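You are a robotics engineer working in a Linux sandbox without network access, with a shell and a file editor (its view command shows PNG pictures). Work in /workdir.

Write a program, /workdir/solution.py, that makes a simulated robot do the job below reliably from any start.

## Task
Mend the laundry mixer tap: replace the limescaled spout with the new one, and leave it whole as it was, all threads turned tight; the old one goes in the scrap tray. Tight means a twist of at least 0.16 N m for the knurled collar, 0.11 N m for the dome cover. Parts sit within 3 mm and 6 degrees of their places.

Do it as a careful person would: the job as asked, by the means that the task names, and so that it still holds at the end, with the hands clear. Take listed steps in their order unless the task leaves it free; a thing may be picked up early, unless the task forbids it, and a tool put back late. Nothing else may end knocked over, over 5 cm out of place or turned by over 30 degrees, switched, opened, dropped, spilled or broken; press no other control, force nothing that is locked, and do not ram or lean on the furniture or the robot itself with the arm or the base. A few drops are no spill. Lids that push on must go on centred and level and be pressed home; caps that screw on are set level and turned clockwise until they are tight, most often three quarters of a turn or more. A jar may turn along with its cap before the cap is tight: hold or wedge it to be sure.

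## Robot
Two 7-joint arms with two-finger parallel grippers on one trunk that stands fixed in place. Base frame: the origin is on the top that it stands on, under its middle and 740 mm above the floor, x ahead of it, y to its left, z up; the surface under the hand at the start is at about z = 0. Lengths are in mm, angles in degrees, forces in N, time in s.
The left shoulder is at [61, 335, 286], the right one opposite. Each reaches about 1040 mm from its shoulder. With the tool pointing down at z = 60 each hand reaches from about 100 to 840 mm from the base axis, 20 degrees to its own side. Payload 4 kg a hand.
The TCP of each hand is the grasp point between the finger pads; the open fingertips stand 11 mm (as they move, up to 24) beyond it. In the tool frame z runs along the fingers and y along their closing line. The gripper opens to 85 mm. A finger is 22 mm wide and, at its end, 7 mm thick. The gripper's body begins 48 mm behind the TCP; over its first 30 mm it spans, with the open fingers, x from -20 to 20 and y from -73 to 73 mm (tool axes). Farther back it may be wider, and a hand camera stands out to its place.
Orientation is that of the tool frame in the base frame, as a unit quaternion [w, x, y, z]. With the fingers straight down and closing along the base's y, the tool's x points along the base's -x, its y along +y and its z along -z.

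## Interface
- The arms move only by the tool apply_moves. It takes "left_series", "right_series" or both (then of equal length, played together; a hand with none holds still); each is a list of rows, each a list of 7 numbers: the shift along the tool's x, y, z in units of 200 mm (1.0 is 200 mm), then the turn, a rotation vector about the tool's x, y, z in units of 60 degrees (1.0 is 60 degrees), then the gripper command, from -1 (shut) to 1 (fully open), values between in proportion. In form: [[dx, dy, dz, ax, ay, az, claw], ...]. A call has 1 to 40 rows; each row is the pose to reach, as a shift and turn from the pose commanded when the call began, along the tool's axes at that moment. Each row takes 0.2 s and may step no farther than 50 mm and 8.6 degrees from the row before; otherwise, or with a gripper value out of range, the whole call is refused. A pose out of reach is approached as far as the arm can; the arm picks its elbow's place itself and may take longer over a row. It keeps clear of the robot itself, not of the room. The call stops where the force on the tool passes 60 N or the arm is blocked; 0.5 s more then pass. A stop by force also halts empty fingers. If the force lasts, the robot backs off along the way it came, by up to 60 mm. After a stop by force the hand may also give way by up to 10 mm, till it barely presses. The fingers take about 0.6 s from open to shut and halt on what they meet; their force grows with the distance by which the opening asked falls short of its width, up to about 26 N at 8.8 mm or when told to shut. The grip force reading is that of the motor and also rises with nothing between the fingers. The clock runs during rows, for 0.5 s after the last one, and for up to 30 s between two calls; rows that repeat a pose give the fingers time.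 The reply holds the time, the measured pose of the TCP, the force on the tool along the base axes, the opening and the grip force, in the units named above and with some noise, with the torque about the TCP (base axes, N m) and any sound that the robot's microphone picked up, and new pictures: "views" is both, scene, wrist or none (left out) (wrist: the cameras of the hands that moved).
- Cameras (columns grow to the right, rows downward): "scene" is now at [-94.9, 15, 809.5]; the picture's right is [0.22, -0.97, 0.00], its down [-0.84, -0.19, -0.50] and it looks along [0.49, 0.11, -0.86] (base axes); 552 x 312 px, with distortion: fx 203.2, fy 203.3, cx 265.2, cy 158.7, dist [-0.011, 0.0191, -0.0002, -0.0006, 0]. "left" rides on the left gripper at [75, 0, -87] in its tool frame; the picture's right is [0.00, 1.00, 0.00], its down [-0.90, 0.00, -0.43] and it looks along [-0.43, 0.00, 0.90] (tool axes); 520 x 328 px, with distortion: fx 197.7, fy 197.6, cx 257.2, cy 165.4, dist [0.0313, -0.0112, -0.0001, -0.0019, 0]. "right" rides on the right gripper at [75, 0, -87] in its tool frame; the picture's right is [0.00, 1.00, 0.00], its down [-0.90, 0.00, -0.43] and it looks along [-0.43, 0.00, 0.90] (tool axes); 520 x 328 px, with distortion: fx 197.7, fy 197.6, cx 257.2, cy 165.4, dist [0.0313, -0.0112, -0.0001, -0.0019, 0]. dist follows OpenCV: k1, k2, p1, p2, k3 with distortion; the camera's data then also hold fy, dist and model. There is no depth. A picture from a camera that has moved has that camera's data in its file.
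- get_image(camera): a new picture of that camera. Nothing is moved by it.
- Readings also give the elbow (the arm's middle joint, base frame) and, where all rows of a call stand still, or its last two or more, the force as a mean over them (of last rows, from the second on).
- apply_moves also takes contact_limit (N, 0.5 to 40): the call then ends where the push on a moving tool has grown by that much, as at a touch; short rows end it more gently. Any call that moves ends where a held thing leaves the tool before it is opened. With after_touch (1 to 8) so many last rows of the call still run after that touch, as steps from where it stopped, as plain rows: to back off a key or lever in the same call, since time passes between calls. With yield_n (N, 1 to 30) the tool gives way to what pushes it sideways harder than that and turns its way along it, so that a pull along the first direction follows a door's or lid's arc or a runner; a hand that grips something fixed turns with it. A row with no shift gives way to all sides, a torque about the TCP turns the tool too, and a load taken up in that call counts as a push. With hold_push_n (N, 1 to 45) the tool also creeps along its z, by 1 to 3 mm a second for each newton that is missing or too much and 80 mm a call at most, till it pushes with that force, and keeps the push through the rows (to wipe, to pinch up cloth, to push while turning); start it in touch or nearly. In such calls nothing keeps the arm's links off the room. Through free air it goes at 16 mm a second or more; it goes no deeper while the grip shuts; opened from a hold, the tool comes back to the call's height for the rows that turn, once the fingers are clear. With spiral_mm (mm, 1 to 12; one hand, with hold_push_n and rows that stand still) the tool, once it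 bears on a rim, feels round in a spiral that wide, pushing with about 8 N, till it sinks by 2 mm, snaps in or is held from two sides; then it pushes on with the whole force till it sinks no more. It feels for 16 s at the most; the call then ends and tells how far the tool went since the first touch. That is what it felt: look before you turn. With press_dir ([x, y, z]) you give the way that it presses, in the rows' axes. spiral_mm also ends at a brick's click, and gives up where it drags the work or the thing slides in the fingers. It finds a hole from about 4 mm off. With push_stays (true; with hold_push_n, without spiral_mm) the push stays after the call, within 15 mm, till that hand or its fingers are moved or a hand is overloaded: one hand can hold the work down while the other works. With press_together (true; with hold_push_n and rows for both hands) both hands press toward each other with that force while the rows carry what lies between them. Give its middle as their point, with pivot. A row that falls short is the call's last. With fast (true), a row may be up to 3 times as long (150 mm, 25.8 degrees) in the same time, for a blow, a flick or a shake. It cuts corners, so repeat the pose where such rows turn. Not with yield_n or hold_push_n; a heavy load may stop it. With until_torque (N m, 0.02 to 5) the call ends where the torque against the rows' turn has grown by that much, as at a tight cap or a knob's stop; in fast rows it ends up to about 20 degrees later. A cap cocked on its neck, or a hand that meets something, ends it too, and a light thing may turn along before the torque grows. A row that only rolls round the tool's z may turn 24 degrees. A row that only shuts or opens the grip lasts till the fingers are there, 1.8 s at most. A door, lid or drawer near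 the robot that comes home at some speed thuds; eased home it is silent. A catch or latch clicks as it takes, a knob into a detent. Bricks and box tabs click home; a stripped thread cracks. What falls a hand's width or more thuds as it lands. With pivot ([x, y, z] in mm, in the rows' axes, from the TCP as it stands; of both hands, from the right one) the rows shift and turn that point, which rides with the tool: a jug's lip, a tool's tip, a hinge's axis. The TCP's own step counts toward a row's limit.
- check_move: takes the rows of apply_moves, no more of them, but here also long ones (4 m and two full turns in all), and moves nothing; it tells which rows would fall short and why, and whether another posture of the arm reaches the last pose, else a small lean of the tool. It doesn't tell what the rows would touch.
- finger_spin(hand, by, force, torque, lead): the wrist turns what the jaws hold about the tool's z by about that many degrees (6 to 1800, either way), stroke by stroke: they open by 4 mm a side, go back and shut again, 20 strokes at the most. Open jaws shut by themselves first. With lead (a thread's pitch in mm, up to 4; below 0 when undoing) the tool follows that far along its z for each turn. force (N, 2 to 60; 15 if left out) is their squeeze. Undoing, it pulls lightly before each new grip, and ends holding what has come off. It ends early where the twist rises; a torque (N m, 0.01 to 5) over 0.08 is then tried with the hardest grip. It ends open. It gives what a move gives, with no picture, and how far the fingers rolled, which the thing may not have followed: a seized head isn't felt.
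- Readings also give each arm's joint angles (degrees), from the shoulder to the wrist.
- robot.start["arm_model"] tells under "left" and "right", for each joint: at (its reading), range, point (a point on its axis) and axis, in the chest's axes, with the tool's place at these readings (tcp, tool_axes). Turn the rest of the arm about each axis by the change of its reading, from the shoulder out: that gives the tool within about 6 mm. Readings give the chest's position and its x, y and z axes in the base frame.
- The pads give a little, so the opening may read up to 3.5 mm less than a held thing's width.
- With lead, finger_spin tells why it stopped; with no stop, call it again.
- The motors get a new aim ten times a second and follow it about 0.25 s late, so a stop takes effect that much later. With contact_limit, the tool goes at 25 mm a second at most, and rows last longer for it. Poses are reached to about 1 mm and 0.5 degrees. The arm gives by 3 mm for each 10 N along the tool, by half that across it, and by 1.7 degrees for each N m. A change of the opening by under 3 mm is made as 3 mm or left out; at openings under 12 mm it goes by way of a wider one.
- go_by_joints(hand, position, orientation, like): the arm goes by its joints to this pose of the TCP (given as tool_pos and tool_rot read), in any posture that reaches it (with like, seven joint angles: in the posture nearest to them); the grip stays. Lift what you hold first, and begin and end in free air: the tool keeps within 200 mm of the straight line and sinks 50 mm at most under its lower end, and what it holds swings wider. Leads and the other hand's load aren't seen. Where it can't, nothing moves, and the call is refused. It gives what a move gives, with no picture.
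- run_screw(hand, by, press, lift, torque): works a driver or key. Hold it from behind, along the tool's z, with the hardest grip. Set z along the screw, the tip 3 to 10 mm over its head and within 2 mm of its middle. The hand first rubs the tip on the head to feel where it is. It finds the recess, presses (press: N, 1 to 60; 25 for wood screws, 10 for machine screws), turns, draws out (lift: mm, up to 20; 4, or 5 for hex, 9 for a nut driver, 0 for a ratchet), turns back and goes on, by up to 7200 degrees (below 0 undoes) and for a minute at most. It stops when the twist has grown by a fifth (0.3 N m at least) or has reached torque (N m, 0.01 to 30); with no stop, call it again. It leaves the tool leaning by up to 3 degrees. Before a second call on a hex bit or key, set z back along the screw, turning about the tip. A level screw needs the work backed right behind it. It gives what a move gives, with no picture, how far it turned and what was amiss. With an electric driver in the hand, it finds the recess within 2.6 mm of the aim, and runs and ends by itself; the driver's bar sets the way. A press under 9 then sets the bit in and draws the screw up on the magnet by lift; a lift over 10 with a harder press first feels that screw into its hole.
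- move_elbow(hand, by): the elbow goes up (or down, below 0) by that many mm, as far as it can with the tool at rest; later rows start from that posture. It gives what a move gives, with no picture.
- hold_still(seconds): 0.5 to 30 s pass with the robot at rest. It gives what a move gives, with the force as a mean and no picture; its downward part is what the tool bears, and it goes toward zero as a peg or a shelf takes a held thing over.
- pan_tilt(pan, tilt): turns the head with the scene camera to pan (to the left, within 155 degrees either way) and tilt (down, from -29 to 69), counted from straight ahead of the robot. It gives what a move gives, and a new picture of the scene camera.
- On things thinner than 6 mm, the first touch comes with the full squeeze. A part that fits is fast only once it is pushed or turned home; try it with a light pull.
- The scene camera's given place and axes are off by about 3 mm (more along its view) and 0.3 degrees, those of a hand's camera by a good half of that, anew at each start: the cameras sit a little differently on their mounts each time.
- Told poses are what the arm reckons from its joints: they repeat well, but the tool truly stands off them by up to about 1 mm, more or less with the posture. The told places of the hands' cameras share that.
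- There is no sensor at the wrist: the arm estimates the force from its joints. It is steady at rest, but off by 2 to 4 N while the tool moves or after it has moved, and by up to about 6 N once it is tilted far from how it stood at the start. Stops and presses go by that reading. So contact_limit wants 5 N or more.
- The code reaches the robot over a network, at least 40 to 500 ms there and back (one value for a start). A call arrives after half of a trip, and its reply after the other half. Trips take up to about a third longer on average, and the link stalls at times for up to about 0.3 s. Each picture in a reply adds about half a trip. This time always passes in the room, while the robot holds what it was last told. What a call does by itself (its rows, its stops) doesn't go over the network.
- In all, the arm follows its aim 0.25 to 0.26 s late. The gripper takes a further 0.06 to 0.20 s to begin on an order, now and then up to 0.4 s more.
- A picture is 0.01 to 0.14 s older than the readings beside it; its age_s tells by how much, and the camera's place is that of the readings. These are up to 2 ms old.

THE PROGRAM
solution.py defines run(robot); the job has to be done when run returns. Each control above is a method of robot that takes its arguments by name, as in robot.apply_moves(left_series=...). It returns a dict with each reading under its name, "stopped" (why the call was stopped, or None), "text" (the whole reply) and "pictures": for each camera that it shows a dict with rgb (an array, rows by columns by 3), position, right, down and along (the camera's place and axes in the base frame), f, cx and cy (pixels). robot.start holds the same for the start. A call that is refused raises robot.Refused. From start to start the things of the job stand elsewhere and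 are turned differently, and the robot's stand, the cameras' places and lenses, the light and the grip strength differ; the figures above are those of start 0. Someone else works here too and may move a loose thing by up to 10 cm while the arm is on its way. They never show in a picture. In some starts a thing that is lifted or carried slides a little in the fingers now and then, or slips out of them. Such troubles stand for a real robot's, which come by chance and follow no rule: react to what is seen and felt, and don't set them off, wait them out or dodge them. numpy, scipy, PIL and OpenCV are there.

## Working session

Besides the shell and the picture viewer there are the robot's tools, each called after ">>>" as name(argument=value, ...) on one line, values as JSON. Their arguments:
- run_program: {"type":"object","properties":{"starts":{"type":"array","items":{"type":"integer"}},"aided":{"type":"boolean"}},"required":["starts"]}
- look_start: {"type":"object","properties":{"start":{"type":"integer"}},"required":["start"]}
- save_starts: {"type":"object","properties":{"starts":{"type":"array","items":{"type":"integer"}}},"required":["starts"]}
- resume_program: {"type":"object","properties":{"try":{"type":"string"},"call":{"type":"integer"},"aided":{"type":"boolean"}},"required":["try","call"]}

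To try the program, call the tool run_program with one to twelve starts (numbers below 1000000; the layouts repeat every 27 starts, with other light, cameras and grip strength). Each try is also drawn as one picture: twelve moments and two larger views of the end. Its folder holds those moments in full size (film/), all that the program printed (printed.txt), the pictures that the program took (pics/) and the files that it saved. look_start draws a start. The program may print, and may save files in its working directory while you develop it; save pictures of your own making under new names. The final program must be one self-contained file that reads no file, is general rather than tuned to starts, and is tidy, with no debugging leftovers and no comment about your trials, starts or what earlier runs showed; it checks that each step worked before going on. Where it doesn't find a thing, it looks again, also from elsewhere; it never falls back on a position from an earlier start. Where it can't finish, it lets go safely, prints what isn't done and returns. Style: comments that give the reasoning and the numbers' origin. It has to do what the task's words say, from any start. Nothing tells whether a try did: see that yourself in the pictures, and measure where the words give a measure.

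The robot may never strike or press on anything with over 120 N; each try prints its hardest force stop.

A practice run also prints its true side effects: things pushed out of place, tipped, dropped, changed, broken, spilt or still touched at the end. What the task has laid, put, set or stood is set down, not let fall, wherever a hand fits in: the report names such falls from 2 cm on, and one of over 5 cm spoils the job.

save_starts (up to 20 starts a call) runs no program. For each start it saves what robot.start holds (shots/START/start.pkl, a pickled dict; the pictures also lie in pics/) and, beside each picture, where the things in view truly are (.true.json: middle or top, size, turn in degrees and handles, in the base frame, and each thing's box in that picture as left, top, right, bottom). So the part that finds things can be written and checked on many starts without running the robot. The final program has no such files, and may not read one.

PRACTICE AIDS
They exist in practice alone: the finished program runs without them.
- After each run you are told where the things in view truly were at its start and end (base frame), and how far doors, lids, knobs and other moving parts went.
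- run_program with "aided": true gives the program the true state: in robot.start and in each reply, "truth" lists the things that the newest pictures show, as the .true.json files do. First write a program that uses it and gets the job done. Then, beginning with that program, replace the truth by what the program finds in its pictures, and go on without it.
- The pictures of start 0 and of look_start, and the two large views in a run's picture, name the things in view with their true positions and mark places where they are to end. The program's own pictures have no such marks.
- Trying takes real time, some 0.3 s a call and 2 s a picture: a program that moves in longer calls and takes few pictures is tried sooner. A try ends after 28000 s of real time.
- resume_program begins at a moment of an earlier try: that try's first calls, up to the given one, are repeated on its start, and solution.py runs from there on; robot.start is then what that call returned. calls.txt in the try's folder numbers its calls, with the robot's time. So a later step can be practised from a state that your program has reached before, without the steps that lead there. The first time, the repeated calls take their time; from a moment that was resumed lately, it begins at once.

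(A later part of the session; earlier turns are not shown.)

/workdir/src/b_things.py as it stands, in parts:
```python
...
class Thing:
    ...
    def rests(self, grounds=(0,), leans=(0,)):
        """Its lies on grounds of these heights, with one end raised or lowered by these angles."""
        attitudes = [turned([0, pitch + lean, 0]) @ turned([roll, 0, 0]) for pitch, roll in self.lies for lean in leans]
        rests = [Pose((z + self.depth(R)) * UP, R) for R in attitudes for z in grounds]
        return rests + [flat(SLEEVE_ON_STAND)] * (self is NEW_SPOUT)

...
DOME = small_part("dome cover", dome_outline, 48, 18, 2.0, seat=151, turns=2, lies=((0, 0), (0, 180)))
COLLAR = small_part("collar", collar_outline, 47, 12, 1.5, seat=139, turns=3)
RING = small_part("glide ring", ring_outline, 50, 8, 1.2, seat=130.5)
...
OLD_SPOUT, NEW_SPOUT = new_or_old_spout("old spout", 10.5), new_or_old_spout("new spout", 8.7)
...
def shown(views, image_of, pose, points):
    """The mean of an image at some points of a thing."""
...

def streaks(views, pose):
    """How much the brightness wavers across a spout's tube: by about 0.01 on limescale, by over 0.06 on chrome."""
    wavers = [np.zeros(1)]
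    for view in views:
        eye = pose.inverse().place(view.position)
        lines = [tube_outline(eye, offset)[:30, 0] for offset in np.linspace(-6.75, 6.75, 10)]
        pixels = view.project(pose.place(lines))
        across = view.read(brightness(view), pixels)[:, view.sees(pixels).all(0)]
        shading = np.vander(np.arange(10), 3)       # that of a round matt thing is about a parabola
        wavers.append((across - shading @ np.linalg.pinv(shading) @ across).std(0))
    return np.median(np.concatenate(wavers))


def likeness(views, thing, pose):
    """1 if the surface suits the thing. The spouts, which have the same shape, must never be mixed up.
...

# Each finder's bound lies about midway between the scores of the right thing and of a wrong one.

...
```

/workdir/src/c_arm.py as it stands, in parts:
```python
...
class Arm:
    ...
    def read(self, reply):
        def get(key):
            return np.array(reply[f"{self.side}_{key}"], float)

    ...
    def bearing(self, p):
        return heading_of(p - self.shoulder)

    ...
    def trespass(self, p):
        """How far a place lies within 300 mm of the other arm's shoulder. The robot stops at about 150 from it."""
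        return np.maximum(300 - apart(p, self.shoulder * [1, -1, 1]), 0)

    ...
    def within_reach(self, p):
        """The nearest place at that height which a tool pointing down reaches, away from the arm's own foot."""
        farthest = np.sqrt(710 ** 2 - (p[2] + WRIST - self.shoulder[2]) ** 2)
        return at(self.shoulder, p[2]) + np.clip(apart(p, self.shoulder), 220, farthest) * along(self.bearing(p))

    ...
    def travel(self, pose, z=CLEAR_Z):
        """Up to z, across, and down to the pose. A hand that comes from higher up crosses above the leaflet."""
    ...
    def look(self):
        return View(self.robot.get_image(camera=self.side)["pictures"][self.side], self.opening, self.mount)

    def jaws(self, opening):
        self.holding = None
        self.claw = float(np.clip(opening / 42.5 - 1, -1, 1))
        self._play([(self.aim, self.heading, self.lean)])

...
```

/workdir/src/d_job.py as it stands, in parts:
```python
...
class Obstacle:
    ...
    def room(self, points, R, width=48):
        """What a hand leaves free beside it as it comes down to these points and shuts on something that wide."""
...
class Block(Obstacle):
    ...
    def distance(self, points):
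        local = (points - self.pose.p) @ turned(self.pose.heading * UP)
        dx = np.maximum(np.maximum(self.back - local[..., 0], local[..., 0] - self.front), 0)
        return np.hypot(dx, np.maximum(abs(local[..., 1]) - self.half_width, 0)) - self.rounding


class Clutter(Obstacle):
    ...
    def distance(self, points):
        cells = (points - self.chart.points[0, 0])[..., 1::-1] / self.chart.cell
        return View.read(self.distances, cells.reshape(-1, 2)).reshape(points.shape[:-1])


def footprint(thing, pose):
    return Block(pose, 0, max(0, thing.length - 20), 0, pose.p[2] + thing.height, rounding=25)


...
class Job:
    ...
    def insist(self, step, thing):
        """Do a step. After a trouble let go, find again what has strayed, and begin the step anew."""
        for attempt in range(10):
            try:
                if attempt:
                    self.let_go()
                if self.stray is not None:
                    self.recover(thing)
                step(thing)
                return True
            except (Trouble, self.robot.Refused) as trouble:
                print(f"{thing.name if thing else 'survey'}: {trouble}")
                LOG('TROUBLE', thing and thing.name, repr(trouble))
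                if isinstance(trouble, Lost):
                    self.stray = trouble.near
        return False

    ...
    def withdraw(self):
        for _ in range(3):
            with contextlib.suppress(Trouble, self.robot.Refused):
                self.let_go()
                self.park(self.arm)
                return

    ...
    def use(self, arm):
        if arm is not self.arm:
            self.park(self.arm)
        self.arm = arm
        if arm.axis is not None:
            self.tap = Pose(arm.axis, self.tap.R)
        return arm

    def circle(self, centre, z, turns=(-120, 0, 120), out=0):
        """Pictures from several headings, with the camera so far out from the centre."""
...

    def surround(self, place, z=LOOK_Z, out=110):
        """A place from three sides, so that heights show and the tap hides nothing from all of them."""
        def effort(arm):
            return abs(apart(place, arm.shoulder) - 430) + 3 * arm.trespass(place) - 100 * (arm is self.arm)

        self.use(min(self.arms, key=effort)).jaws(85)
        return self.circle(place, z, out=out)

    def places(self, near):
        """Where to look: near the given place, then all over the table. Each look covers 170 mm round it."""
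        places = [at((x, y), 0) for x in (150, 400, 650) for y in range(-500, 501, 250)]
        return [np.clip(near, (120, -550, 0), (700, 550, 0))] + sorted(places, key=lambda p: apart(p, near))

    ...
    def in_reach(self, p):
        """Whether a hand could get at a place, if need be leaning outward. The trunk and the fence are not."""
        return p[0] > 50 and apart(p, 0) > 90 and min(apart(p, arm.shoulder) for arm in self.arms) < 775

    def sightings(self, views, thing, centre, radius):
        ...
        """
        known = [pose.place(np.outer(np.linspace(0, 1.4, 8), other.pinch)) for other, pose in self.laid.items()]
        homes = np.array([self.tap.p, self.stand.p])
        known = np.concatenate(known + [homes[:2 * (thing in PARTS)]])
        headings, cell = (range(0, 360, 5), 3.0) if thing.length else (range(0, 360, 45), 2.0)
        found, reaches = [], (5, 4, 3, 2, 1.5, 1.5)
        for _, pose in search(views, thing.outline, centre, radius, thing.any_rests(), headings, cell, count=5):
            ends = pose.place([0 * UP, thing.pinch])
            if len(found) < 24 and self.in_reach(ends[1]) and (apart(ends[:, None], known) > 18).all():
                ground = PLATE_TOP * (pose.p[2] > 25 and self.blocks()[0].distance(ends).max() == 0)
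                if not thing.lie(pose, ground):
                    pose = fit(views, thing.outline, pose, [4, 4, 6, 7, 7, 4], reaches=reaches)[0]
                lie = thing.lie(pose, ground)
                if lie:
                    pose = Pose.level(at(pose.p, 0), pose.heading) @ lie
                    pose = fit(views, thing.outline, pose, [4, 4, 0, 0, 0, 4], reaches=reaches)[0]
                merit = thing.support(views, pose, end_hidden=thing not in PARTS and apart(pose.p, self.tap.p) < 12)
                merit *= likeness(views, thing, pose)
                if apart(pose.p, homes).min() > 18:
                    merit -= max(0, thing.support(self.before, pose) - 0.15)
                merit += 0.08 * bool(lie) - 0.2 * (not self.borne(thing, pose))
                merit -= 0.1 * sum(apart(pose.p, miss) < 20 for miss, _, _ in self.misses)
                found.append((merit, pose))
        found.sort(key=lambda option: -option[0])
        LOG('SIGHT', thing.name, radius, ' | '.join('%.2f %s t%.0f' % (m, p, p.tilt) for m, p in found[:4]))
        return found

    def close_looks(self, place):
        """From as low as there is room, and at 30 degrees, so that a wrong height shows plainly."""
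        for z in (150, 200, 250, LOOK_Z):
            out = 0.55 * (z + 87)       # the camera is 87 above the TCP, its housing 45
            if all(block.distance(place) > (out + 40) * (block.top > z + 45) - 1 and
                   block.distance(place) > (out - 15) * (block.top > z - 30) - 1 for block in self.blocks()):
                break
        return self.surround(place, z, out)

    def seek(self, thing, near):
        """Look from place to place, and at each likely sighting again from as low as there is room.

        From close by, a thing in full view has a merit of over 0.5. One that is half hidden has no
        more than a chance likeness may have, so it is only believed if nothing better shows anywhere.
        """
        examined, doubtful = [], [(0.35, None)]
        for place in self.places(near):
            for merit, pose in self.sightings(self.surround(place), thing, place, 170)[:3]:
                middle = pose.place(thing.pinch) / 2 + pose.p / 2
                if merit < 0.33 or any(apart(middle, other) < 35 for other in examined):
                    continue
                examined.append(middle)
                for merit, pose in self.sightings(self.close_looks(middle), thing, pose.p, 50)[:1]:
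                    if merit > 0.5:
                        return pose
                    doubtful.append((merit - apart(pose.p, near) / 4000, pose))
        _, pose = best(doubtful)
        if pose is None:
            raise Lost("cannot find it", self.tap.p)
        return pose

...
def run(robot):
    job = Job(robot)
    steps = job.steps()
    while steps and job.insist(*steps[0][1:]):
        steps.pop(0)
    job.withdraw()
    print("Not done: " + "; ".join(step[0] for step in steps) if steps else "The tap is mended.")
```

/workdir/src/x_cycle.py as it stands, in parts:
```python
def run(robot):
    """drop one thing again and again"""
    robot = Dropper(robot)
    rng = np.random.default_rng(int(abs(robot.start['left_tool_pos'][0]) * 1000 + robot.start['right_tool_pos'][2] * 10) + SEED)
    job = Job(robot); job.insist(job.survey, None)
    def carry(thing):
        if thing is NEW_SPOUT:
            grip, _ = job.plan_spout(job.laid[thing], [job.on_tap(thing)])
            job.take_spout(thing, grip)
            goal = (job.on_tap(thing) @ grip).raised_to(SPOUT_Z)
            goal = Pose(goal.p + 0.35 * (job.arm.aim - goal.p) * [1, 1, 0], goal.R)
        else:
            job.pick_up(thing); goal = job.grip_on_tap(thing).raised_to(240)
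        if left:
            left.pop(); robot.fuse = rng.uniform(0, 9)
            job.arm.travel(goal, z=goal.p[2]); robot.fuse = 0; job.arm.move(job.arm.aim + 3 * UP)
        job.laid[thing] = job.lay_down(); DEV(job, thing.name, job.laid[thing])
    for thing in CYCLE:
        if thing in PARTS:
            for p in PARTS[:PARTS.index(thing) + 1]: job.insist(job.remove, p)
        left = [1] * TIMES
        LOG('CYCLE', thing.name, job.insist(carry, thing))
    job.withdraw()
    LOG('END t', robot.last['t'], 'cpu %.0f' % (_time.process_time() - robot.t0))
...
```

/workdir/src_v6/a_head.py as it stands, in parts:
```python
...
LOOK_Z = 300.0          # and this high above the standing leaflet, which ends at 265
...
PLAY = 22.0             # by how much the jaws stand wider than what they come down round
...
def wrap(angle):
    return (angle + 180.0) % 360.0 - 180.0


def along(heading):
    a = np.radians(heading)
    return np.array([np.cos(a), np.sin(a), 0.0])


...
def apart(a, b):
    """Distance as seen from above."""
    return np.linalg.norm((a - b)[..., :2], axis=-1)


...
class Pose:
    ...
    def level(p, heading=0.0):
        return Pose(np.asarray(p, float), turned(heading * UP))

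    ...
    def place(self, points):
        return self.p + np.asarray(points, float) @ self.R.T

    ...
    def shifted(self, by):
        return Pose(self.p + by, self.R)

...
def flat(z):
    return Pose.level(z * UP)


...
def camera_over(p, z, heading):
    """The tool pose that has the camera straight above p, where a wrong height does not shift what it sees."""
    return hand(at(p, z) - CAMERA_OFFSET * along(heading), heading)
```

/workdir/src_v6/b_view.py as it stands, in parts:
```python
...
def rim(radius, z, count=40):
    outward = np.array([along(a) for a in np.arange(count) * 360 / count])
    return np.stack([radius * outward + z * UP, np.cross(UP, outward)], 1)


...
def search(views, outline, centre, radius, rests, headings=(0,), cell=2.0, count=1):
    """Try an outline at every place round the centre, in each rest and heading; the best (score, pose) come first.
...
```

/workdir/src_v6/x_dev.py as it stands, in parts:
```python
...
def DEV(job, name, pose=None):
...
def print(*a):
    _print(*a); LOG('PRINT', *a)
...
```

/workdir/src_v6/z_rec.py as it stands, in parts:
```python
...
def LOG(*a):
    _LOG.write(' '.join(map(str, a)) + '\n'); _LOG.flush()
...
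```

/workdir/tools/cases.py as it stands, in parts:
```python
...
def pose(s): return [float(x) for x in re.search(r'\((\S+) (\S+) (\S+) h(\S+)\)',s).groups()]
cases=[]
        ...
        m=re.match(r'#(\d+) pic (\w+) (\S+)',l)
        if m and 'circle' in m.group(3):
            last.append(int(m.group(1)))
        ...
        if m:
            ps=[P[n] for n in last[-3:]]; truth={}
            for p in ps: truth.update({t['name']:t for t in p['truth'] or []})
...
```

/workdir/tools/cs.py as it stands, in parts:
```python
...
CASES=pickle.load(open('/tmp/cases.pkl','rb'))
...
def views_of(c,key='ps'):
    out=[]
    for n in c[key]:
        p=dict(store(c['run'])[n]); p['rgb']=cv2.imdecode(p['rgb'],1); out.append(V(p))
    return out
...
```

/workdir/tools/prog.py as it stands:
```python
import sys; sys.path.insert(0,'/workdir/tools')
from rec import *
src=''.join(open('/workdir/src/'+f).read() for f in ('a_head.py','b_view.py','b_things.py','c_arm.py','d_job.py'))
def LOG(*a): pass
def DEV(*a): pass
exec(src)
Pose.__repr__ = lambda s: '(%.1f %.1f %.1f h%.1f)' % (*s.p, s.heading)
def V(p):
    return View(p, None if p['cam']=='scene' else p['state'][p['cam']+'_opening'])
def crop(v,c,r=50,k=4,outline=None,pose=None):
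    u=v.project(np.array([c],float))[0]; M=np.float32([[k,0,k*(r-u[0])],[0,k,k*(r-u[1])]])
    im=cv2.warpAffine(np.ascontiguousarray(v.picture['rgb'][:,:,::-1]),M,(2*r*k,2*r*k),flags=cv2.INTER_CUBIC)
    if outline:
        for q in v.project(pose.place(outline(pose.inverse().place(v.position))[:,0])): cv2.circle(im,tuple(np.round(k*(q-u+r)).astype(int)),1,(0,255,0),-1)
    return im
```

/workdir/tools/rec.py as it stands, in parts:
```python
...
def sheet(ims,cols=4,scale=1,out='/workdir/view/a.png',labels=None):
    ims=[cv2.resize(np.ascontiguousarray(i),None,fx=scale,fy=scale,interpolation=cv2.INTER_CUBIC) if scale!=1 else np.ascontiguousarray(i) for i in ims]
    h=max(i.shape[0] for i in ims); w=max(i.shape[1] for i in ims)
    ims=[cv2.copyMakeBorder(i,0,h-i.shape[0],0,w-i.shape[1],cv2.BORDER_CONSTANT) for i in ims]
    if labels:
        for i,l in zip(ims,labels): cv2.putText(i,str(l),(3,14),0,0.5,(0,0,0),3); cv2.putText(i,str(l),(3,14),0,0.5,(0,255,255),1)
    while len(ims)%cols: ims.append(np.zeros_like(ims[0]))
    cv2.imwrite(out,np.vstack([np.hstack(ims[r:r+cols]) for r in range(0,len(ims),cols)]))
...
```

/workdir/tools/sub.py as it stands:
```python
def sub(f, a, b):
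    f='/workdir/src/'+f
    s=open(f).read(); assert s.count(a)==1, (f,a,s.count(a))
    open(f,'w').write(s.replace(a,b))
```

```bash
cd /workdir; for s in 14 22 13 20; do echo "== $s"; tools/rv 034_start$s 190 | grep -v "stem" | head -24; done
```

```text
== 14
DROP forced [312. -97. 260.]
>>> new spout Lost('it slipped out of the fingers')
SIGHT new spout 170 0.51 (385 -115 17 h169) t70 | 0.48 (388 -111 23 h173) t90 | 0.46 (397 -157 23 h-155) t90 | 0.46 (377 -109 23 h174) t90
SIGHT new spout 50 0.67 (388 -133 4 h-173) t12 | 0.67 (388 -133 4 h-173) t12 | 0.66 (378 -134 54 h-170) t172 | 0.56 (379 -133 56 h-170) t164
FOUND new spout (388 -133 4 h-173) tilt 12 (0 0 4 h0)
TRUE new spout [304.0, -143.0, 27.0] tilt 12 ERR [ 0 -0 -0.2] 0
PINCH right -15 (276 -146 45 h6) [0. 0. 0.]
LAID new spout -0 (458 177 0 h180)
SIGHT new spout 170 0.43 (451 153 23 h-166) t90 | 0.08 (459 176 4 h179) t12 | 0.08 (448 176 54 h178) t172 | 0.08 (459 176 4 h179) t12
SIGHT new spout 50 0.29 (448 174 56 h178) t163 | 0.24 (446 179 1 h-178) t5 | 0.08 (457 175 4 h178) t12 | 0.08 (447 175 54 h175) t172
SIGHT new spout 170 0.08 (458 175 4 h179) t12 | 0.08 (448 175 54 h-179) t172 | 0.08 (444 178 20 h-177) t0 | 0.08 (460 200 23 h166) t90
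SIGHT new spout 170 0.46 (457 162 23 h-160) t90 | 0.31 (262 165 21 h-22) t95 | 0.08 (458 175 4 h178) t12 | 0.08 (446 175 54 h172) t172
SIGHT new spout 170 0.08 (726 342 23 h108) t90 | 0.08 (725 381 23 h108) t90 | 0.08 (725 321 23 h107) t90 | 0.08 (725 403 23 h108) t90
SIGHT new spout 170 0.27 (471 166 13 h175) t23 | 0.08 (482 150 33 h177) t21 | 0.08 (729 68 23 h109) t90 | 0.08 (728 91 23 h109) t90
SIGHT new spout 170 0.21 (284 160 23 h-19) t90 | 0.08 (260 202 23 h14) t90 | 0.07 (314 380 23 h-146) t90 | 0.07 (299 376 23 h-145) t90
SIGHT new spout 170 0.08 (366 456 23 h-89) t90 | 0.02 (249 391 23 h-10) t90 | 0.01 (428 433 23 h-143) t90 | 0.01 (304 398 23 h-140) t90
SIGHT new spout 170 0.08 (208 169 23 h87) t90 | 0.08 (316 57 23 h-13) t90 | 0.08 (316 72 73 h-21) t90 | 0.07 (159 170 23 h-3) t90
SIGHT new spout 170 0.08 (723 535 23 h105) t90 | 0.08 (724 417 23 h106) t90 | 0.08 (728 365 23 h108) t90 | 0.08 (725 482 23 h106) t90
SIGHT new spout 170 0.19 (297 -85 23 h18) t90 | 0.18 (294 -125 23 h-14) t90 | 0.14 (473 -91 53 h167) t101 | 0.14 (279 -85 23 h18) t90
SIGHT new spout 170 0.35 (211 390 23 h40) t90 | 0.33 (171 359 54 h22) t172 | 0.18 (215 376 40 h-0) t118 | 0.16 (145 369 23 h40) t90
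SIGHT new spout 50 0.06 (199 386 23 h37) t90 | 0.05 (230 395 23 h37) t90 | 0.03 (163 380 23 h-56) t90 | 0.02 (185 377 23 h38) t90
SIGHT new spout 170 0.51 (631 -384 48 h-76) t94 | 0.34 (526 -102 37 h105) t96 | 0.27 (643 -419 71 h-60) t99 | 0.25 (612 -118 118 h101) t24
SIGHT new spout 50 0.29 (581 -337 149 h105) t25 | 0.28 (583 -338 125 h106) t19 | 0.24 (583 -338 140 h105) t22 | 0.23 (574 -346 124 h106) t16
SIGHT new spout 50 0.19 (539 -139 134 h-87) t14 | 0.00 (535 -134 154 h-86) t28 | 0.00 (536 -139 123 h-86) t15 | 0.00 (543 -120 120 h-86) t24
== 22
DROP forced [ 346. -206.  261.]
>>> new spout Lost('it slipped out of the fingers')
SIGHT new spout 170 0.09 (440 -292 70 h-165) t78 | 0.08 (454 -292 4 h168) t12 | 0.08 (454 -292 4 h168) t12 | 0.08 (444 -291 54 h166) t172
SIGHT new spout 170 0.47 (444 -290 56 h167) t163 | 0.44 (441 -325 23 h178) t90 | 0.43 (458 -269 23 h150) t90 | 0.20 (448 -309 39 h-175) t96
SIGHT new spout 50 0.79 (454 -292 4 h167) t12 | 0.69 (441 -290 54 h171) t172 | 0.69 (441 -290 54 h171) t172 | 0.46 (464 -323 23 h-175) t90
FOUND new spout (454 -292 4 h167) tilt 12 (0 0 4 h0)
TRUE new spout [371.0, -276.0, 27.0] tilt 12 ERR [ 0  1 -0.2] 0
DROP forced [ 330. -163.  263.]
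>>> new spout Lost('it slipped out of the fingers')
SIGHT new spout 170 0.34 (187 -145 23 h167) t90 | 0.31 (171 -212 23 h-171) t90 | 0.30 (191 -212 23 h-170) t90 | 0.28 (186 -175 23 h153) t90
SIGHT new spout 50 0.08 (216 -166 23 h156) t90 | 0.08 (203 -180 54 h175) t172 | 0.08 (206 -160 23 h160) t90 | 0.08 (214 -181 4 h177) t12
SIGHT new spout 170 0.51 (371 -104 134 h174) t177 | 0.24 (231 -173 23 h155) t90 | 0.24 (225 -208 23 h-168) t90 | 0.07 (555 -94 23 h25) t90
SIGHT new spout 50 0.08 (368 -99 20 h-174) t0 | 0.08 (369 -101 20 h-164) t0 | 0.00 (367 -98 74 h-179) t3 | 0.00 (376 -141 135 h175) t8
SIGHT new spout 170 0.29 (254 -14 23 h-17) t90 | 0.19 (336 3 32 h-178) t92 | 0.07 (331 -13 23 h94) t90 | 0.05 (281 -18 23 h-15) t90
SIGHT new spout 170 0.56 (26 -149 23 h12) t90 | 0.51 (52 -146 23 h9) t90 | 0.47 (3 -155 23 h13) t90 | 0.38 (11 -195 23 h-20) t90
SIGHT new spout 50 0.08 (28 -148 23 h11) t90 | 0.08 (11 -151 23 h15) t90 | 0.08 (21 -183 23 h-24) t90 | 0.08 (44 -169 54 h-5) t172
SIGHT new spout 170 0.71 (28 -147 23 h11) t90 | 0.71 (27 -147 23 h11) t90 | 0.38 (32 -143 31 h8) t95 | 0.33 (218 -150 23 h164) t90
SIGHT new spout 170 0.36 (589 -399 32 h-103) t78 | 0.34 (589 -405 37 h-102) t95 | 0.33 (613 -399 65 h-91) t171 | 0.33 (615 -398 74 h-90) t165
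SIGHT new spout 50 0.29 (568 -388 148 h99) t10 | 0.27 (565 -397 151 h96) t21 | 0.22 (557 -389 140 h95) t13 | 0.08 (581 -392 23 h71) t90
SIGHT new spout 170 0.08 (578 -497 23 h-2) t90 | 0.08 (545 -529 23 h-35) t90 | 0.08 (555 -530 23 h-36) t90 | 0.08 (545 -487 23 h-1) t90
SIGHT new spout 170 0.28 (618 -157 84 h-110) t96 | 0.26 (742 -168 130 h-90) t8 | 0.25 (736 -139 141 h-90) t5 | 0.25 (621 -147 99 h-110) t87
SIGHT new spout 170 0.08 (274 -421 23 h25) t90 | 0.08 (276 -461 23 h-8) t90 | 0.06 (291 -419 23 h25) t90 | 0.05 (318 -406 23 h21) t90
SIGHT new spout 170 0.21 (233 200 23 h-34) t90 | 0.17 (235 200 27 h-30) t105 | 0.17 (237 201 32 h-32) t81 | 0.11 (242 236 23 h1) t90
SIGHT new spout 170 0.33 (176 80 23 h3) t90 | 0.30 (147 86 23 h5) t90 | 0.30 (74 113 23 h0) t90 | 0.29 (204 76 33 h1) t96
== 13
DROP forced [ 291. -176.  260.]
>>> new spout Lost('it slipped out of the fingers')
SIGHT new spout 170 0.59 (183 -103 23 h-130) t90 | 0.55 (177 -110 23 h-129) t90 | 0.51 (196 -126 54 h-113) t172 | 0.51 (186 -100 23 h-131) t90
SIGHT new spout 50 0.68 (175 -111 23 h-127) t90 | 0.49 (226 -125 23 h-98) t90 | 0.49 (191 -130 54 h-111) t172 | 0.49 (221 -141 23 h-99) t90
FOUND new spout (175 -111 23 h-127) tilt 90 (0 0 23 h0)
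TRUE new spout [160.0, -198.0, 19.0] tilt 90 ERR [-1  1 -2.1] 0
PINCH left -22 (150 -233 26 h52) [0. 0. 0.]
LAID new spout -13 (470 -285 0 h-150)
SIGHT new spout 170 0.75 (470 -286 4 h-150) t12 | 0.75 (470 -286 4 h-150) t12 | 0.75 (470 -286 4 h-150) t12 | 0.74 (470 -286 4 h-150) t12
SIGHT new spout 50 0.72 (470 -285 4 h-149) t12 | 0.63 (460 -291 54 h-152) t172 | 0.44 (471 -268 23 h-172) t90 | 0.38 (453 -274 23 h-170) t90
FOUND new spout (470 -285 4 h-149) tilt 12 (0 0 4 h0)
TRUE new spout [396.0, -329.0, 27.0] tilt 12 ERR [ 1  0 -0.2] 0
DROP forced [ 338. -114.  259.]
>>> new spout Lost('it slipped out of the fingers')
SIGHT new spout 170 0.70 (421 -199 54 h150) t172 | 0.68 (430 -204 4 h149) t12 | 0.68 (430 -204 4 h149) t12 | 0.68 (430 -204 4 h149) t12
SIGHT new spout 50 0.64 (429 -202 4 h151) t12 | 0.61 (420 -198 54 h149) t172 | 0.49 (419 -199 3 h149) t2 | 0.45 (395 -186 85 h149) t177
FOUND new spout (429 -202 4 h151) tilt 12 (0 0 4 h0)
TRUE new spout [356.0, -161.0, 27.0] tilt 12 ERR [-0 -1 -0.2] 0
PINCH right -16 (331 -148 45 h-28) [0. 0. 0.]
LAID new spout -0 (513 -419 0 h150)
SIGHT new spout 170 0.67 (514 -417 4 h148) t12 | 0.66 (514 -417 4 h148) t12 | 0.64 (504 -411 54 h149) t172 | 0.62 (504 -411 54 h149) t172
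SIGHT new spout 50 0.77 (514 -417 4 h149) t12 | 0.71 (514 -416 4 h150) t12 | 0.48 (504 -411 54 h147) t172 | 0.39 (511 -435 23 h167) t90
FOUND new spout (514 -417 4 h149) tilt 12 (0 0 4 h0)
TRUE new spout [441.0, -374.0, 27.0] tilt 12 ERR [ 0 -0.  -0.2] 0
== 20
DROP forced [ 284. -141.  260.]
>>> new spout Lost('it slipped out of the fingers')
SIGHT new spout 170 0.68 (372 -231 54 h165) t172 | 0.66 (372 -231 54 h165) t172 | 0.63 (381 -234 4 h161) t12 | 0.63 (381 -234 4 h161) t12
SIGHT new spout 50 0.65 (370 -229 54 h165) t172 | 0.64 (381 -232 4 h163) t12 | 0.63 (381 -232 4 h163) t12 | 0.41 (376 -256 23 h179) t90
FOUND new spout (370 -229 54 h165) tilt 172 (0 0 54 h0)
TRUE new spout [300.0, -208.0, 27.0] tilt 12 ERR [-9 -1.   0. ] 160
PINCH right -34 (275 -205 30 h-14) [ -0. -12.   0.]
LAID new spout -1 (523 -67 0 h120)
SIGHT new spout 170 0.70 (529 -71 54 h120) t172 | 0.70 (529 -71 54 h120) t172 | 0.69 (529 -71 54 h120) t172 | 0.09 (657 -113 97 h-58) t78
SIGHT new spout 50 0.18 (568 -94 153 h-90) t11 | 0.08 (529 -71 54 h120) t172 | 0.08 (534 -83 4 h119) t12 | 0.08 (530 -60 4 h-94) t12
SIGHT new spout 170 0.65 (533 -81 4 h121) t12 | 0.64 (528 -72 54 h120) t172 | 0.63 (528 -72 54 h120) t172 | 0.61 (534 -82 4 h121) t12
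SIGHT new spout 170 0.26 (540 -88 13 h122) t22 | 0.20 (532 -74 -2 h115) t6 | 0.08 (528 -71 54 h120) t172 | 0.08 (533 -81 4 h118) t12
SIGHT new spout 170 0.52 (527 -73 54 h118) t172 | 0.47 (520 -82 20 h129) t0 | 0.34 (517 -83 23 h140) t90 | 0.30 (526 -74 56 h121) t164
SIGHT new spout 170 0.07 (502 -351 23 h-110) t90 | 0.02 (539 -348 23 h-74) t90 | 0.00 (509 -327 55 h-114) t94 | 0.00 (544 -329 37 h-75) t83
SIGHT new spout 170 0.29 (441 99 4 h-65) t12 | 0.25 (390 186 23 h176) t90 | 0.20 (452 99 23 h-46) t90 | 0.19 (418 80 23 h-80) t90
SIGHT new spout 170 0.08 (478 171 23 h127) t90 | 0.08 (521 171 23 h85) t90 | 0.05 (479 339 23 h-145) t90 | 0.01 (490 194 23 h-143) t90
SIGHT new spout 170 0.25 (235 89 99 h30) t169 | 0.08 (250 94 23 h87) t90 | 0.05 (210 119 23 h126) t90 | 0.00 (320 -53 75 h-179) t3
SIGHT new spout 170 0.24 (252 -308 23 h-2) t90 | 0.24 (210 -280 23 h32) t90 | 0.19 (186 -287 23 h32) t90 | 0.19 (226 -314 23 h-3) t90
SIGHT new spout 170 0.14 (567 -440 79 h-99) t91 | 0.11 (548 -665 71 h-27) t87 | 0.11 (434 -666 158 h-37) t22 | 0.10 (522 -666 72 h-18) t83
SIGHT new spout 170 0.25 (546 -390 84 h69) t92 | 0.22 (543 -425 45 h71) t89 | 0.20 (502 -381 23 h106) t90 | 0.18 (505 -436 42 h105) t101
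SIGHT new spout 170 0.26 (312 160 23 h40) t90 | 0.21 (308 164 25 h34) t121 | 0.18 (251 114 27 h2) t115 | 0.17 (310 171 43 h34) t110
SIGHT new spout 170 0.04 (320 -351 23 h35) t90 | 0.01 (299 -359 23 h36) t90 | 0.00 (267 -381 50 h28) t94 | 0.00 (301 -395 22 h-3) t100
SIGHT new spout 170 0.36 (336 334 23 h177) t90 | 0.36 (377 343 23 h176) t90 | 0.34 (352 335 23 h175) t90 | 0.34 (431 324 23 h-146) t90
SIGHT new spout 50 0.08 (344 321 23 h-134) t90 | 0.08 (372 322 23 h-138) t90 | 0.08 (298 279 23 h1) t90 | 0.08 (338 310 23 h-138) t90
```

```bash
cd /workdir && python tools/cases.py 030 032 033 034 && cat > /tmp/d8.py <<'EOF'
exec(open('/workdir/tools/cs.py').read())
def truepose(t):
    """upright or inverted plain lies only"""
    if t['tilt'] not in (12,172): return None
    rest=NEW_SPOUT.rests()[0 if t['tilt']==12 else 3]
    out=[]
    for h in (t['yaw']-90,t['yaw']+90):
        P=Pose.level([0,0,0],h)@rest
        out.append(P.shifted(np.array(t['centre'])-P.place([78,0,39])))
    return out
ims=[];labs=[];seen=set()
for c in CASES:
    if not c['run'].startswith('034'): continue
    t=c['truth'].get('new spout')
    if not t or not truepose(t): continue
    key=(c['run'],tuple(t['centre']),c['radius'])
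    if key in seen or apart(np.array(c['pose'][:3]),np.array(t['centre']))>130: continue
    seen.add(key); vs=views_of(c)
    P=max(truepose(t),key=lambda P:search(vs,spout_outline,P.p,0,[P.rest],[P.heading])[0][0])
    s=streaks(vs,P); print(key,t['tilt'],'z%.0f'%vs[0].position[2],round(s,3),[round(streaks([v],P),3) for v in vs])
    if s<0.045 and len(ims)<18:
        for v in vs: ims.append(crop(v,t['centre'],60,3)); labs.append('%s %.3f'%(c['run'][4:],streaks([v],P)))
sheet(ims,6,0.85,labels=labs)
EOF
python /tmp/d8.py
```

```text
1070
Counter({('new spout', 170): 357, ('new spout', 50): 131, ('handle', 170): 99, ('handle', 50): 87, ('collar', 170): 81, ('glide ring', 170): 81, ('old spout', 170): 60, ('glide ring', 50): 60, ('old spout', 50): 40, ('dome cover', 170): 32, ('collar', 50): 22, ('dome cover', 50): 20})
('034_start13', (396.0, -329.0, 27.0), 170) 12 z386 0.085 [np.float64(0.08), np.float64(0.084), np.float64(0.085)]
('034_start13', (396.0, -329.0, 27.0), 50) 12 z386 0.052 [np.float64(0.086), np.float64(0.055), np.float64(0.031)]
('034_start13', (356.0, -161.0, 27.0), 170) 12 z387 0.081 [np.float64(0.097), np.float64(0.064), np.float64(0.076)]
('034_start13', (356.0, -161.0, 27.0), 50) 12 z337 0.066 [np.float64(0.089), np.float64(0.044), np.float64(0.071)]
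('034_start13', (441.0, -374.0, 27.0), 170) 12 z386 0.055 [np.float64(0.063), np.float64(0.048), np.float64(0.072)]
('034_start13', (441.0, -374.0, 27.0), 50) 12 z387 0.043 [np.float64(0.119), np.float64(0.028), np.float64(0.04)]
('034_start13', (464.0, -365.0, 27.0), 170) 12 z386 0.087 [np.float64(0.124), np.float64(0.065), np.float64(0.09)]
('034_start13', (464.0, -365.0, 27.0), 50) 12 z387 0.045 [np.float64(0.098), np.float64(0.033), np.float64(0.036)]
('034_start13', (497.0, 115.0, 27.0), 170) 12 z387 0.031 [np.float64(0.021), np.float64(0.069), np.float64(0.028)]
('034_start13', (497.0, 115.0, 27.0), 50) 12 z387 0.025 [np.float64(0.011), np.float64(0.059), np.float64(0.024)]
('034_start14', (304.0, -143.0, 27.0), 170) 12 z387 0.031 [np.float64(0.06), np.float64(0.017), np.float64(0.022)]
('034_start14', (304.0, -143.0, 27.0), 50) 12 z336 0.037 [np.float64(0.034), np.float64(0.013), np.float64(0.063)]
('034_start14', (374.0, 177.0, 27.0), 170) 12 z387 0.034 [np.float64(0.032), np.float64(0.045), np.float64(0.013)]
('034_start14', (374.0, 177.0, 27.0), 50) 12 z287 0.022 [np.float64(0.013), np.float64(0.056), np.float64(0.018)]
('034_start14', (560.0, 153.0, 27.0), 170) 12 z387 0.035 [np.float64(0.043), np.float64(0.031), np.float64(0.041)]
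('034_start14', (560.0, 153.0, 27.0), 50) 12 z387 0.031 [np.float64(0.054), np.float64(0.034), np.float64(0.013)]
('034_start14', (324.0, 181.0, 27.0), 170) 12 z387 0.037 [np.float64(0.043), np.float64(0.032), np.float64(0.032)]
('034_start14', (324.0, 181.0, 27.0), 50) 12 z288 0.038 [np.float64(0.084), np.float64(0.032), np.float64(0.02)]
('034_start14', (326.0, 157.0, 27.0), 170) 12 z387 0.027 [np.float64(0.019), np.float64(0.023), np.float64(0.099)]
('034_start14', (326.0, 157.0, 27.0), 50) 12 z287 0.034 [np.float64(0.059), np.float64(0.031), np.float64(0.046)]
('034_start14', (510.0, 140.0, 25.0), 170) 172 z386 0.033 [np.float64(0.037), np.float64(0.023), np.float64(0.037)]
('034_start16', (234.0, 98.0, 27.0), 170) 12 z385 0.07 [np.float64(0.066), np.float64(0.087), np.float64(0.048)]
('034_start16', (234.0, 98.0, 27.0), 50) 12 z387 0.045 [np.float64(0.034), np.float64(0.071), np.float64(0.037)]
('034_start16', (247.0, -69.0, 25.0), 170) 172 z387 0.113 [np.float64(0.152), np.float64(0.076), np.float64(0.11)]
('034_start16', (247.0, -69.0, 25.0), 50) 172 z387 0.071 [np.float64(0.024), np.float64(0.074), np.float64(0.095)]
('034_start16', (239.0, 97.0, 27.0), 170) 12 z385 0.07 [np.float64(0.051), np.float64(0.085), np.float64(0.058)]
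('034_start16', (253.0, 120.0, 27.0), 170) 12 z387 0.051 [np.float64(0.043), np.float64(0.091), np.float64(0.048)]
('034_start16', (253.0, 120.0, 27.0), 50) 12 z337 0.061 [np.float64(0.075), np.float64(0.059), np.float64(0.058)]
('034_start19', (504.0, 50.0, 27.0), 170) 12 z384 0.126 [np.float64(0.133), np.float64(0.03), np.float64(0.165)]
('034_start19', (504.0, 50.0, 27.0), 50) 12 z390 0.1 [np.float64(0.127), np.float64(0.026), np.float64(0.084)]
('034_start19', (530.0, 36.0, 27.0), 170) 12 z387 0.106 [np.float64(0.021), np.float64(0.102), np.float64(0.146)]
('034_start19', (530.0, 36.0, 27.0), 50) 12 z387 0.11 [np.float64(0.127), np.float64(0.134), np.float64(0.019)]
('034_start20', (300.0, -208.0, 27.0), 170) 12 z387 0.053 [np.float64(0.055), np.float64(0.031), np.float64(0.092)]
('034_start20', (300.0, -208.0, 27.0), 50) 12 z337 0.049 [np.float64(0.049), np.float64(0.037), np.float64(0.054)]
('034_start20', (486.0, -1.0, 25.0), 170) 172 z387 0.03 [np.float64(0.027), np.float64(0.023), np.float64(0.077)]
('034_start20', (486.0, -1.0, 25.0), 50) 172 z387 0.021 [np.float64(0.015), np.float64(0.021), np.float64(0.029)]
('034_start22', (371.0, -276.0, 27.0), 170) 12 z387 0.025 [np.float64(0.024), np.float64(0.017), np.float64(0.032)]
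('034_start22', (371.0, -276.0, 27.0), 50) 12 z337 0.036 [np.float64(0.019), np.float64(0.04), np.float64(0.033)]
```

View /workdir/view/a.png

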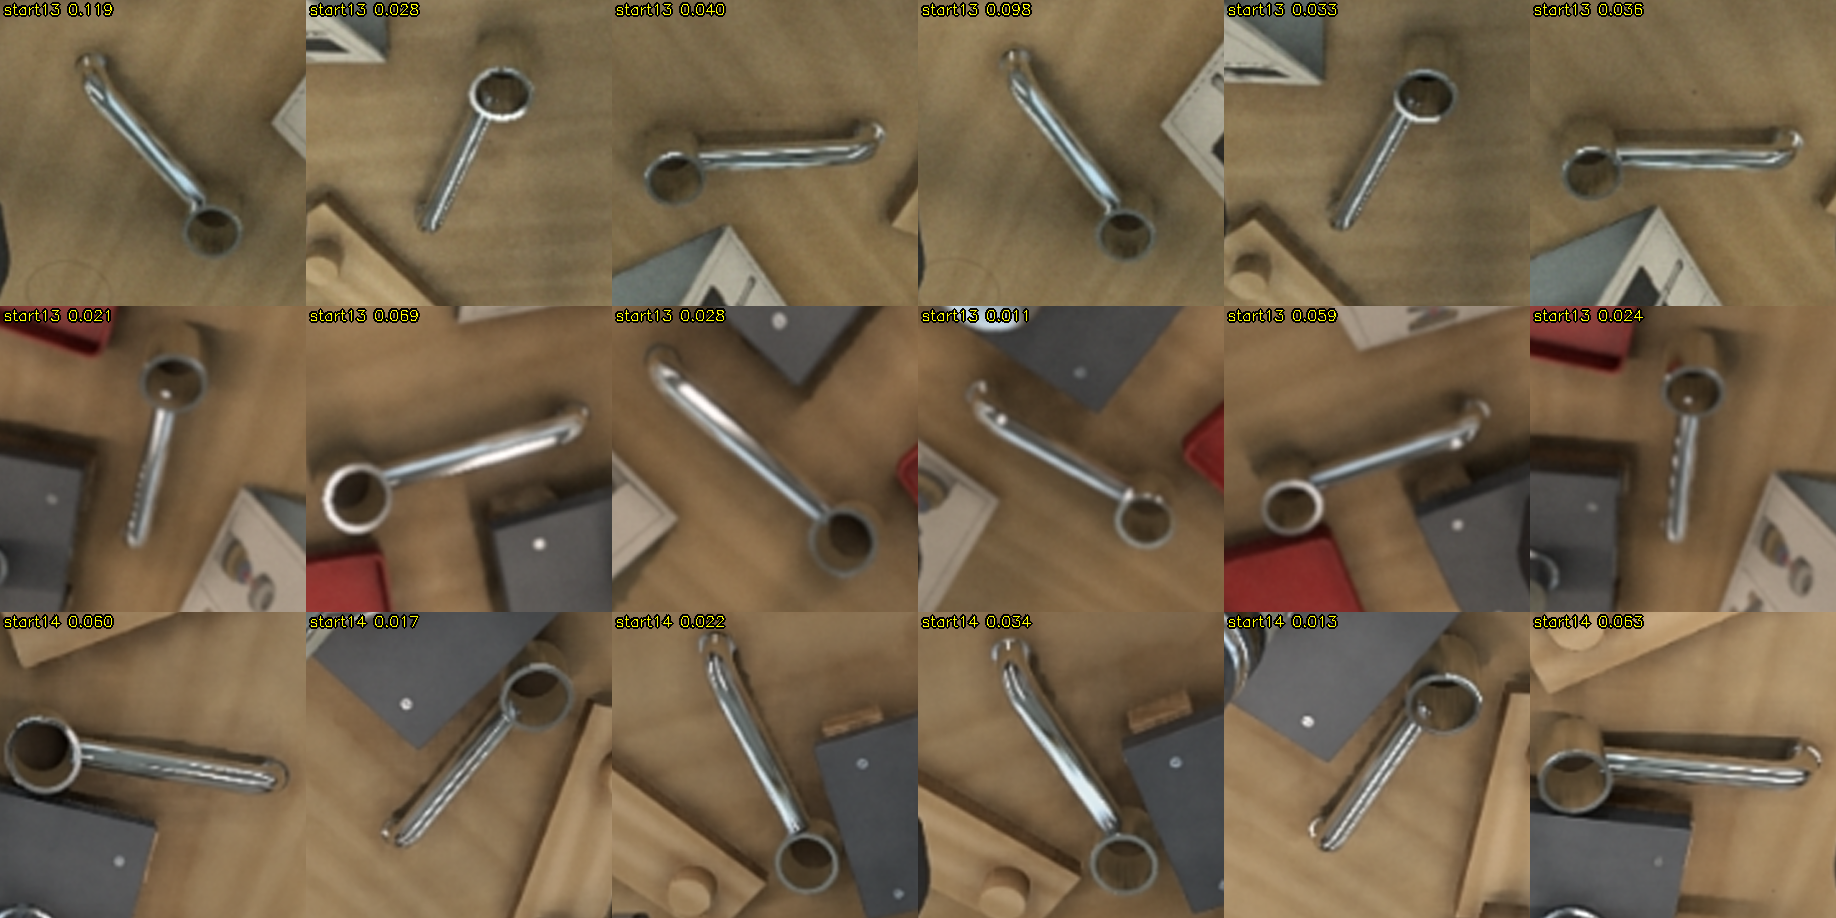

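```bash
cd /workdir && cat > /tmp/e2.py <<'EOF'
exec(open('/tmp/sub.py').read())
s=open('/workdir/src/b_things.py').read()
a=s.index('def streaks('); b=s.index("# Each finder's bound")
s=s[:a]+'''def colour_suits(views, thing, pose):
    """Against wood the collar's wall is 0.4 yellower and the ring's 0.55 darker; chrome is neither."""
    wall, ground = rim(22, 10)[:, 0], rim(36, 0)[:, 0]
    yellower, brighter = (shown(views, image_of, pose, wall) - shown(views, image_of, pose, ground)
                          for image_of in (yellowness, brightness))
    seen = COLLAR if yellower > 0.15 else RING if brighter < -0.18 else DOME
    return seen is thing or bool(thing.length and seen is not COLLAR)


'''+s[b:]
open('/workdir/src/b_things.py','w').write(s)
sub('d_job.py','''                merit *= likeness(views, thing, pose)
''','''                merit *= 1 if colour_suits(views, thing, pose) else 0.7
''')
s=open('/workdir/src/d_job.py').read()
a=s.index('    def surround('); b=s.index("    def places(")
s=s[:a]+'''    def look_with(self, place):
        """Take the arm that gets round a place most easily, with its fingers out of the picture's middle."""
        def effort(arm):
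            return abs(apart(place, arm.shoulder) - 430) + 3 * arm.trespass(place) - 100 * (arm is self.arm)

        self.use(min(self.arms, key=effort)).jaws(85)
        return self.arm

    def surround(self, place):
        """A place from three sides, so that heights show and the tap hides nothing from all of them."""
        self.look_with(place)
        return self.circle(place, LOOK_Z, out=110)

'''+s[b:]
a=s.index('    def close_looks('); b=s.index("    def seek(")
s=s[:a]+'''    def close_looks(self, thing, pose, middle):
        """From both sides, at 30 degrees and as low as there is room: upside down, a spout differs only in heights."""
        arm, blocks, views = self.look_with(middle), self.blocks() + [footprint(thing, pose)], []
        for turn in sorted(wrap(pose.heading + np.array([-120, -60, 60, 120]) - arm.bearing(middle))):
            heading = arm.bearing(middle) + np.clip(turn, -150, 150)
            for z in (150, 200, 250, LOOK_Z):
                tool = camera_over(middle + 0.55 * (z + 87) * along(heading), z, heading)
                tool = Pose(arm.within_reach(tool.p), tool.R)
                if min(block.room(tool.p, tool.R, 85 - PLAY) for block in blocks) > 25:
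                    break
            with contextlib.suppress(Trouble):
                arm.travel(tool, LOOK_Z)
            views.append(arm.look())
        return views

'''+s[b:]
open('/workdir/src/d_job.py','w').write(s)
sub('d_job.py','self.close_looks(middle)','self.close_looks(thing, pose, middle)')
sub('d_job.py','''            if len(found) < 24 and self.in_reach(ends[1]) and (apart(ends[:, None], known) > 18).all():
''','''            if thing is NEW_SPOUT and Block(self.tray, -135, 135, 80, 0).distance(ends).max() < 30:
                continue        # that is the old one
            if len(found) < 24 and self.in_reach(ends[1]) and (apart(ends[:, None], known) > 18).all():
''')
sub('x_cycle.py','''    def carry(thing):''','''    places = job.places; job.places = lambda near: places(near)[:3]
    for arm in job.arms: arm.axis = job.tap.p
    def carry(thing):''')
sub('x_cycle.py','''    job.withdraw()''','''    job.withdraw()''')
EOF
python /tmp/e2.py; sed -i 's/for attempt in range(10):/for attempt in range(10):/' src/d_job.py; python - <<'EOF'
s=open('/workdir/src/x_cycle.py').read()
s=s.replace("    def carry(thing):","""    seek = job.seek
    def limited(thing, near):
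        try: return seek(thing, near)
        except Lost:
            LOG('GIVEUP'); DEV(job, thing.name, flat(0)); raise KeyError
    job.seek = limited
    def carry(thing):""").replace("        LOG('CYCLE', thing.name, job.insist(carry, thing))","""        try: LOG('CYCLE', thing.name, job.insist(carry, thing))
        except KeyError: break""")
open('/workdir/src/x_cycle.py','w').write(s)
s=open('/workdir/tools/cases.py').read()
s=s.replace("if m and 'circle' in m.group(3):","if m and ('circle' in m.group(3) or 'close_looks' in m.group(3)):\n            k=4 if 'close_looks' in m.group(3) and 'circle' not in m.group(3) else 3").replace("last[-3:]","last[-k:]")
open('/workdir/tools/cases.py','w').write(s)
EOF
./mk src/x_drops.py src/x_cycle.py
```

```text
(no output)
```

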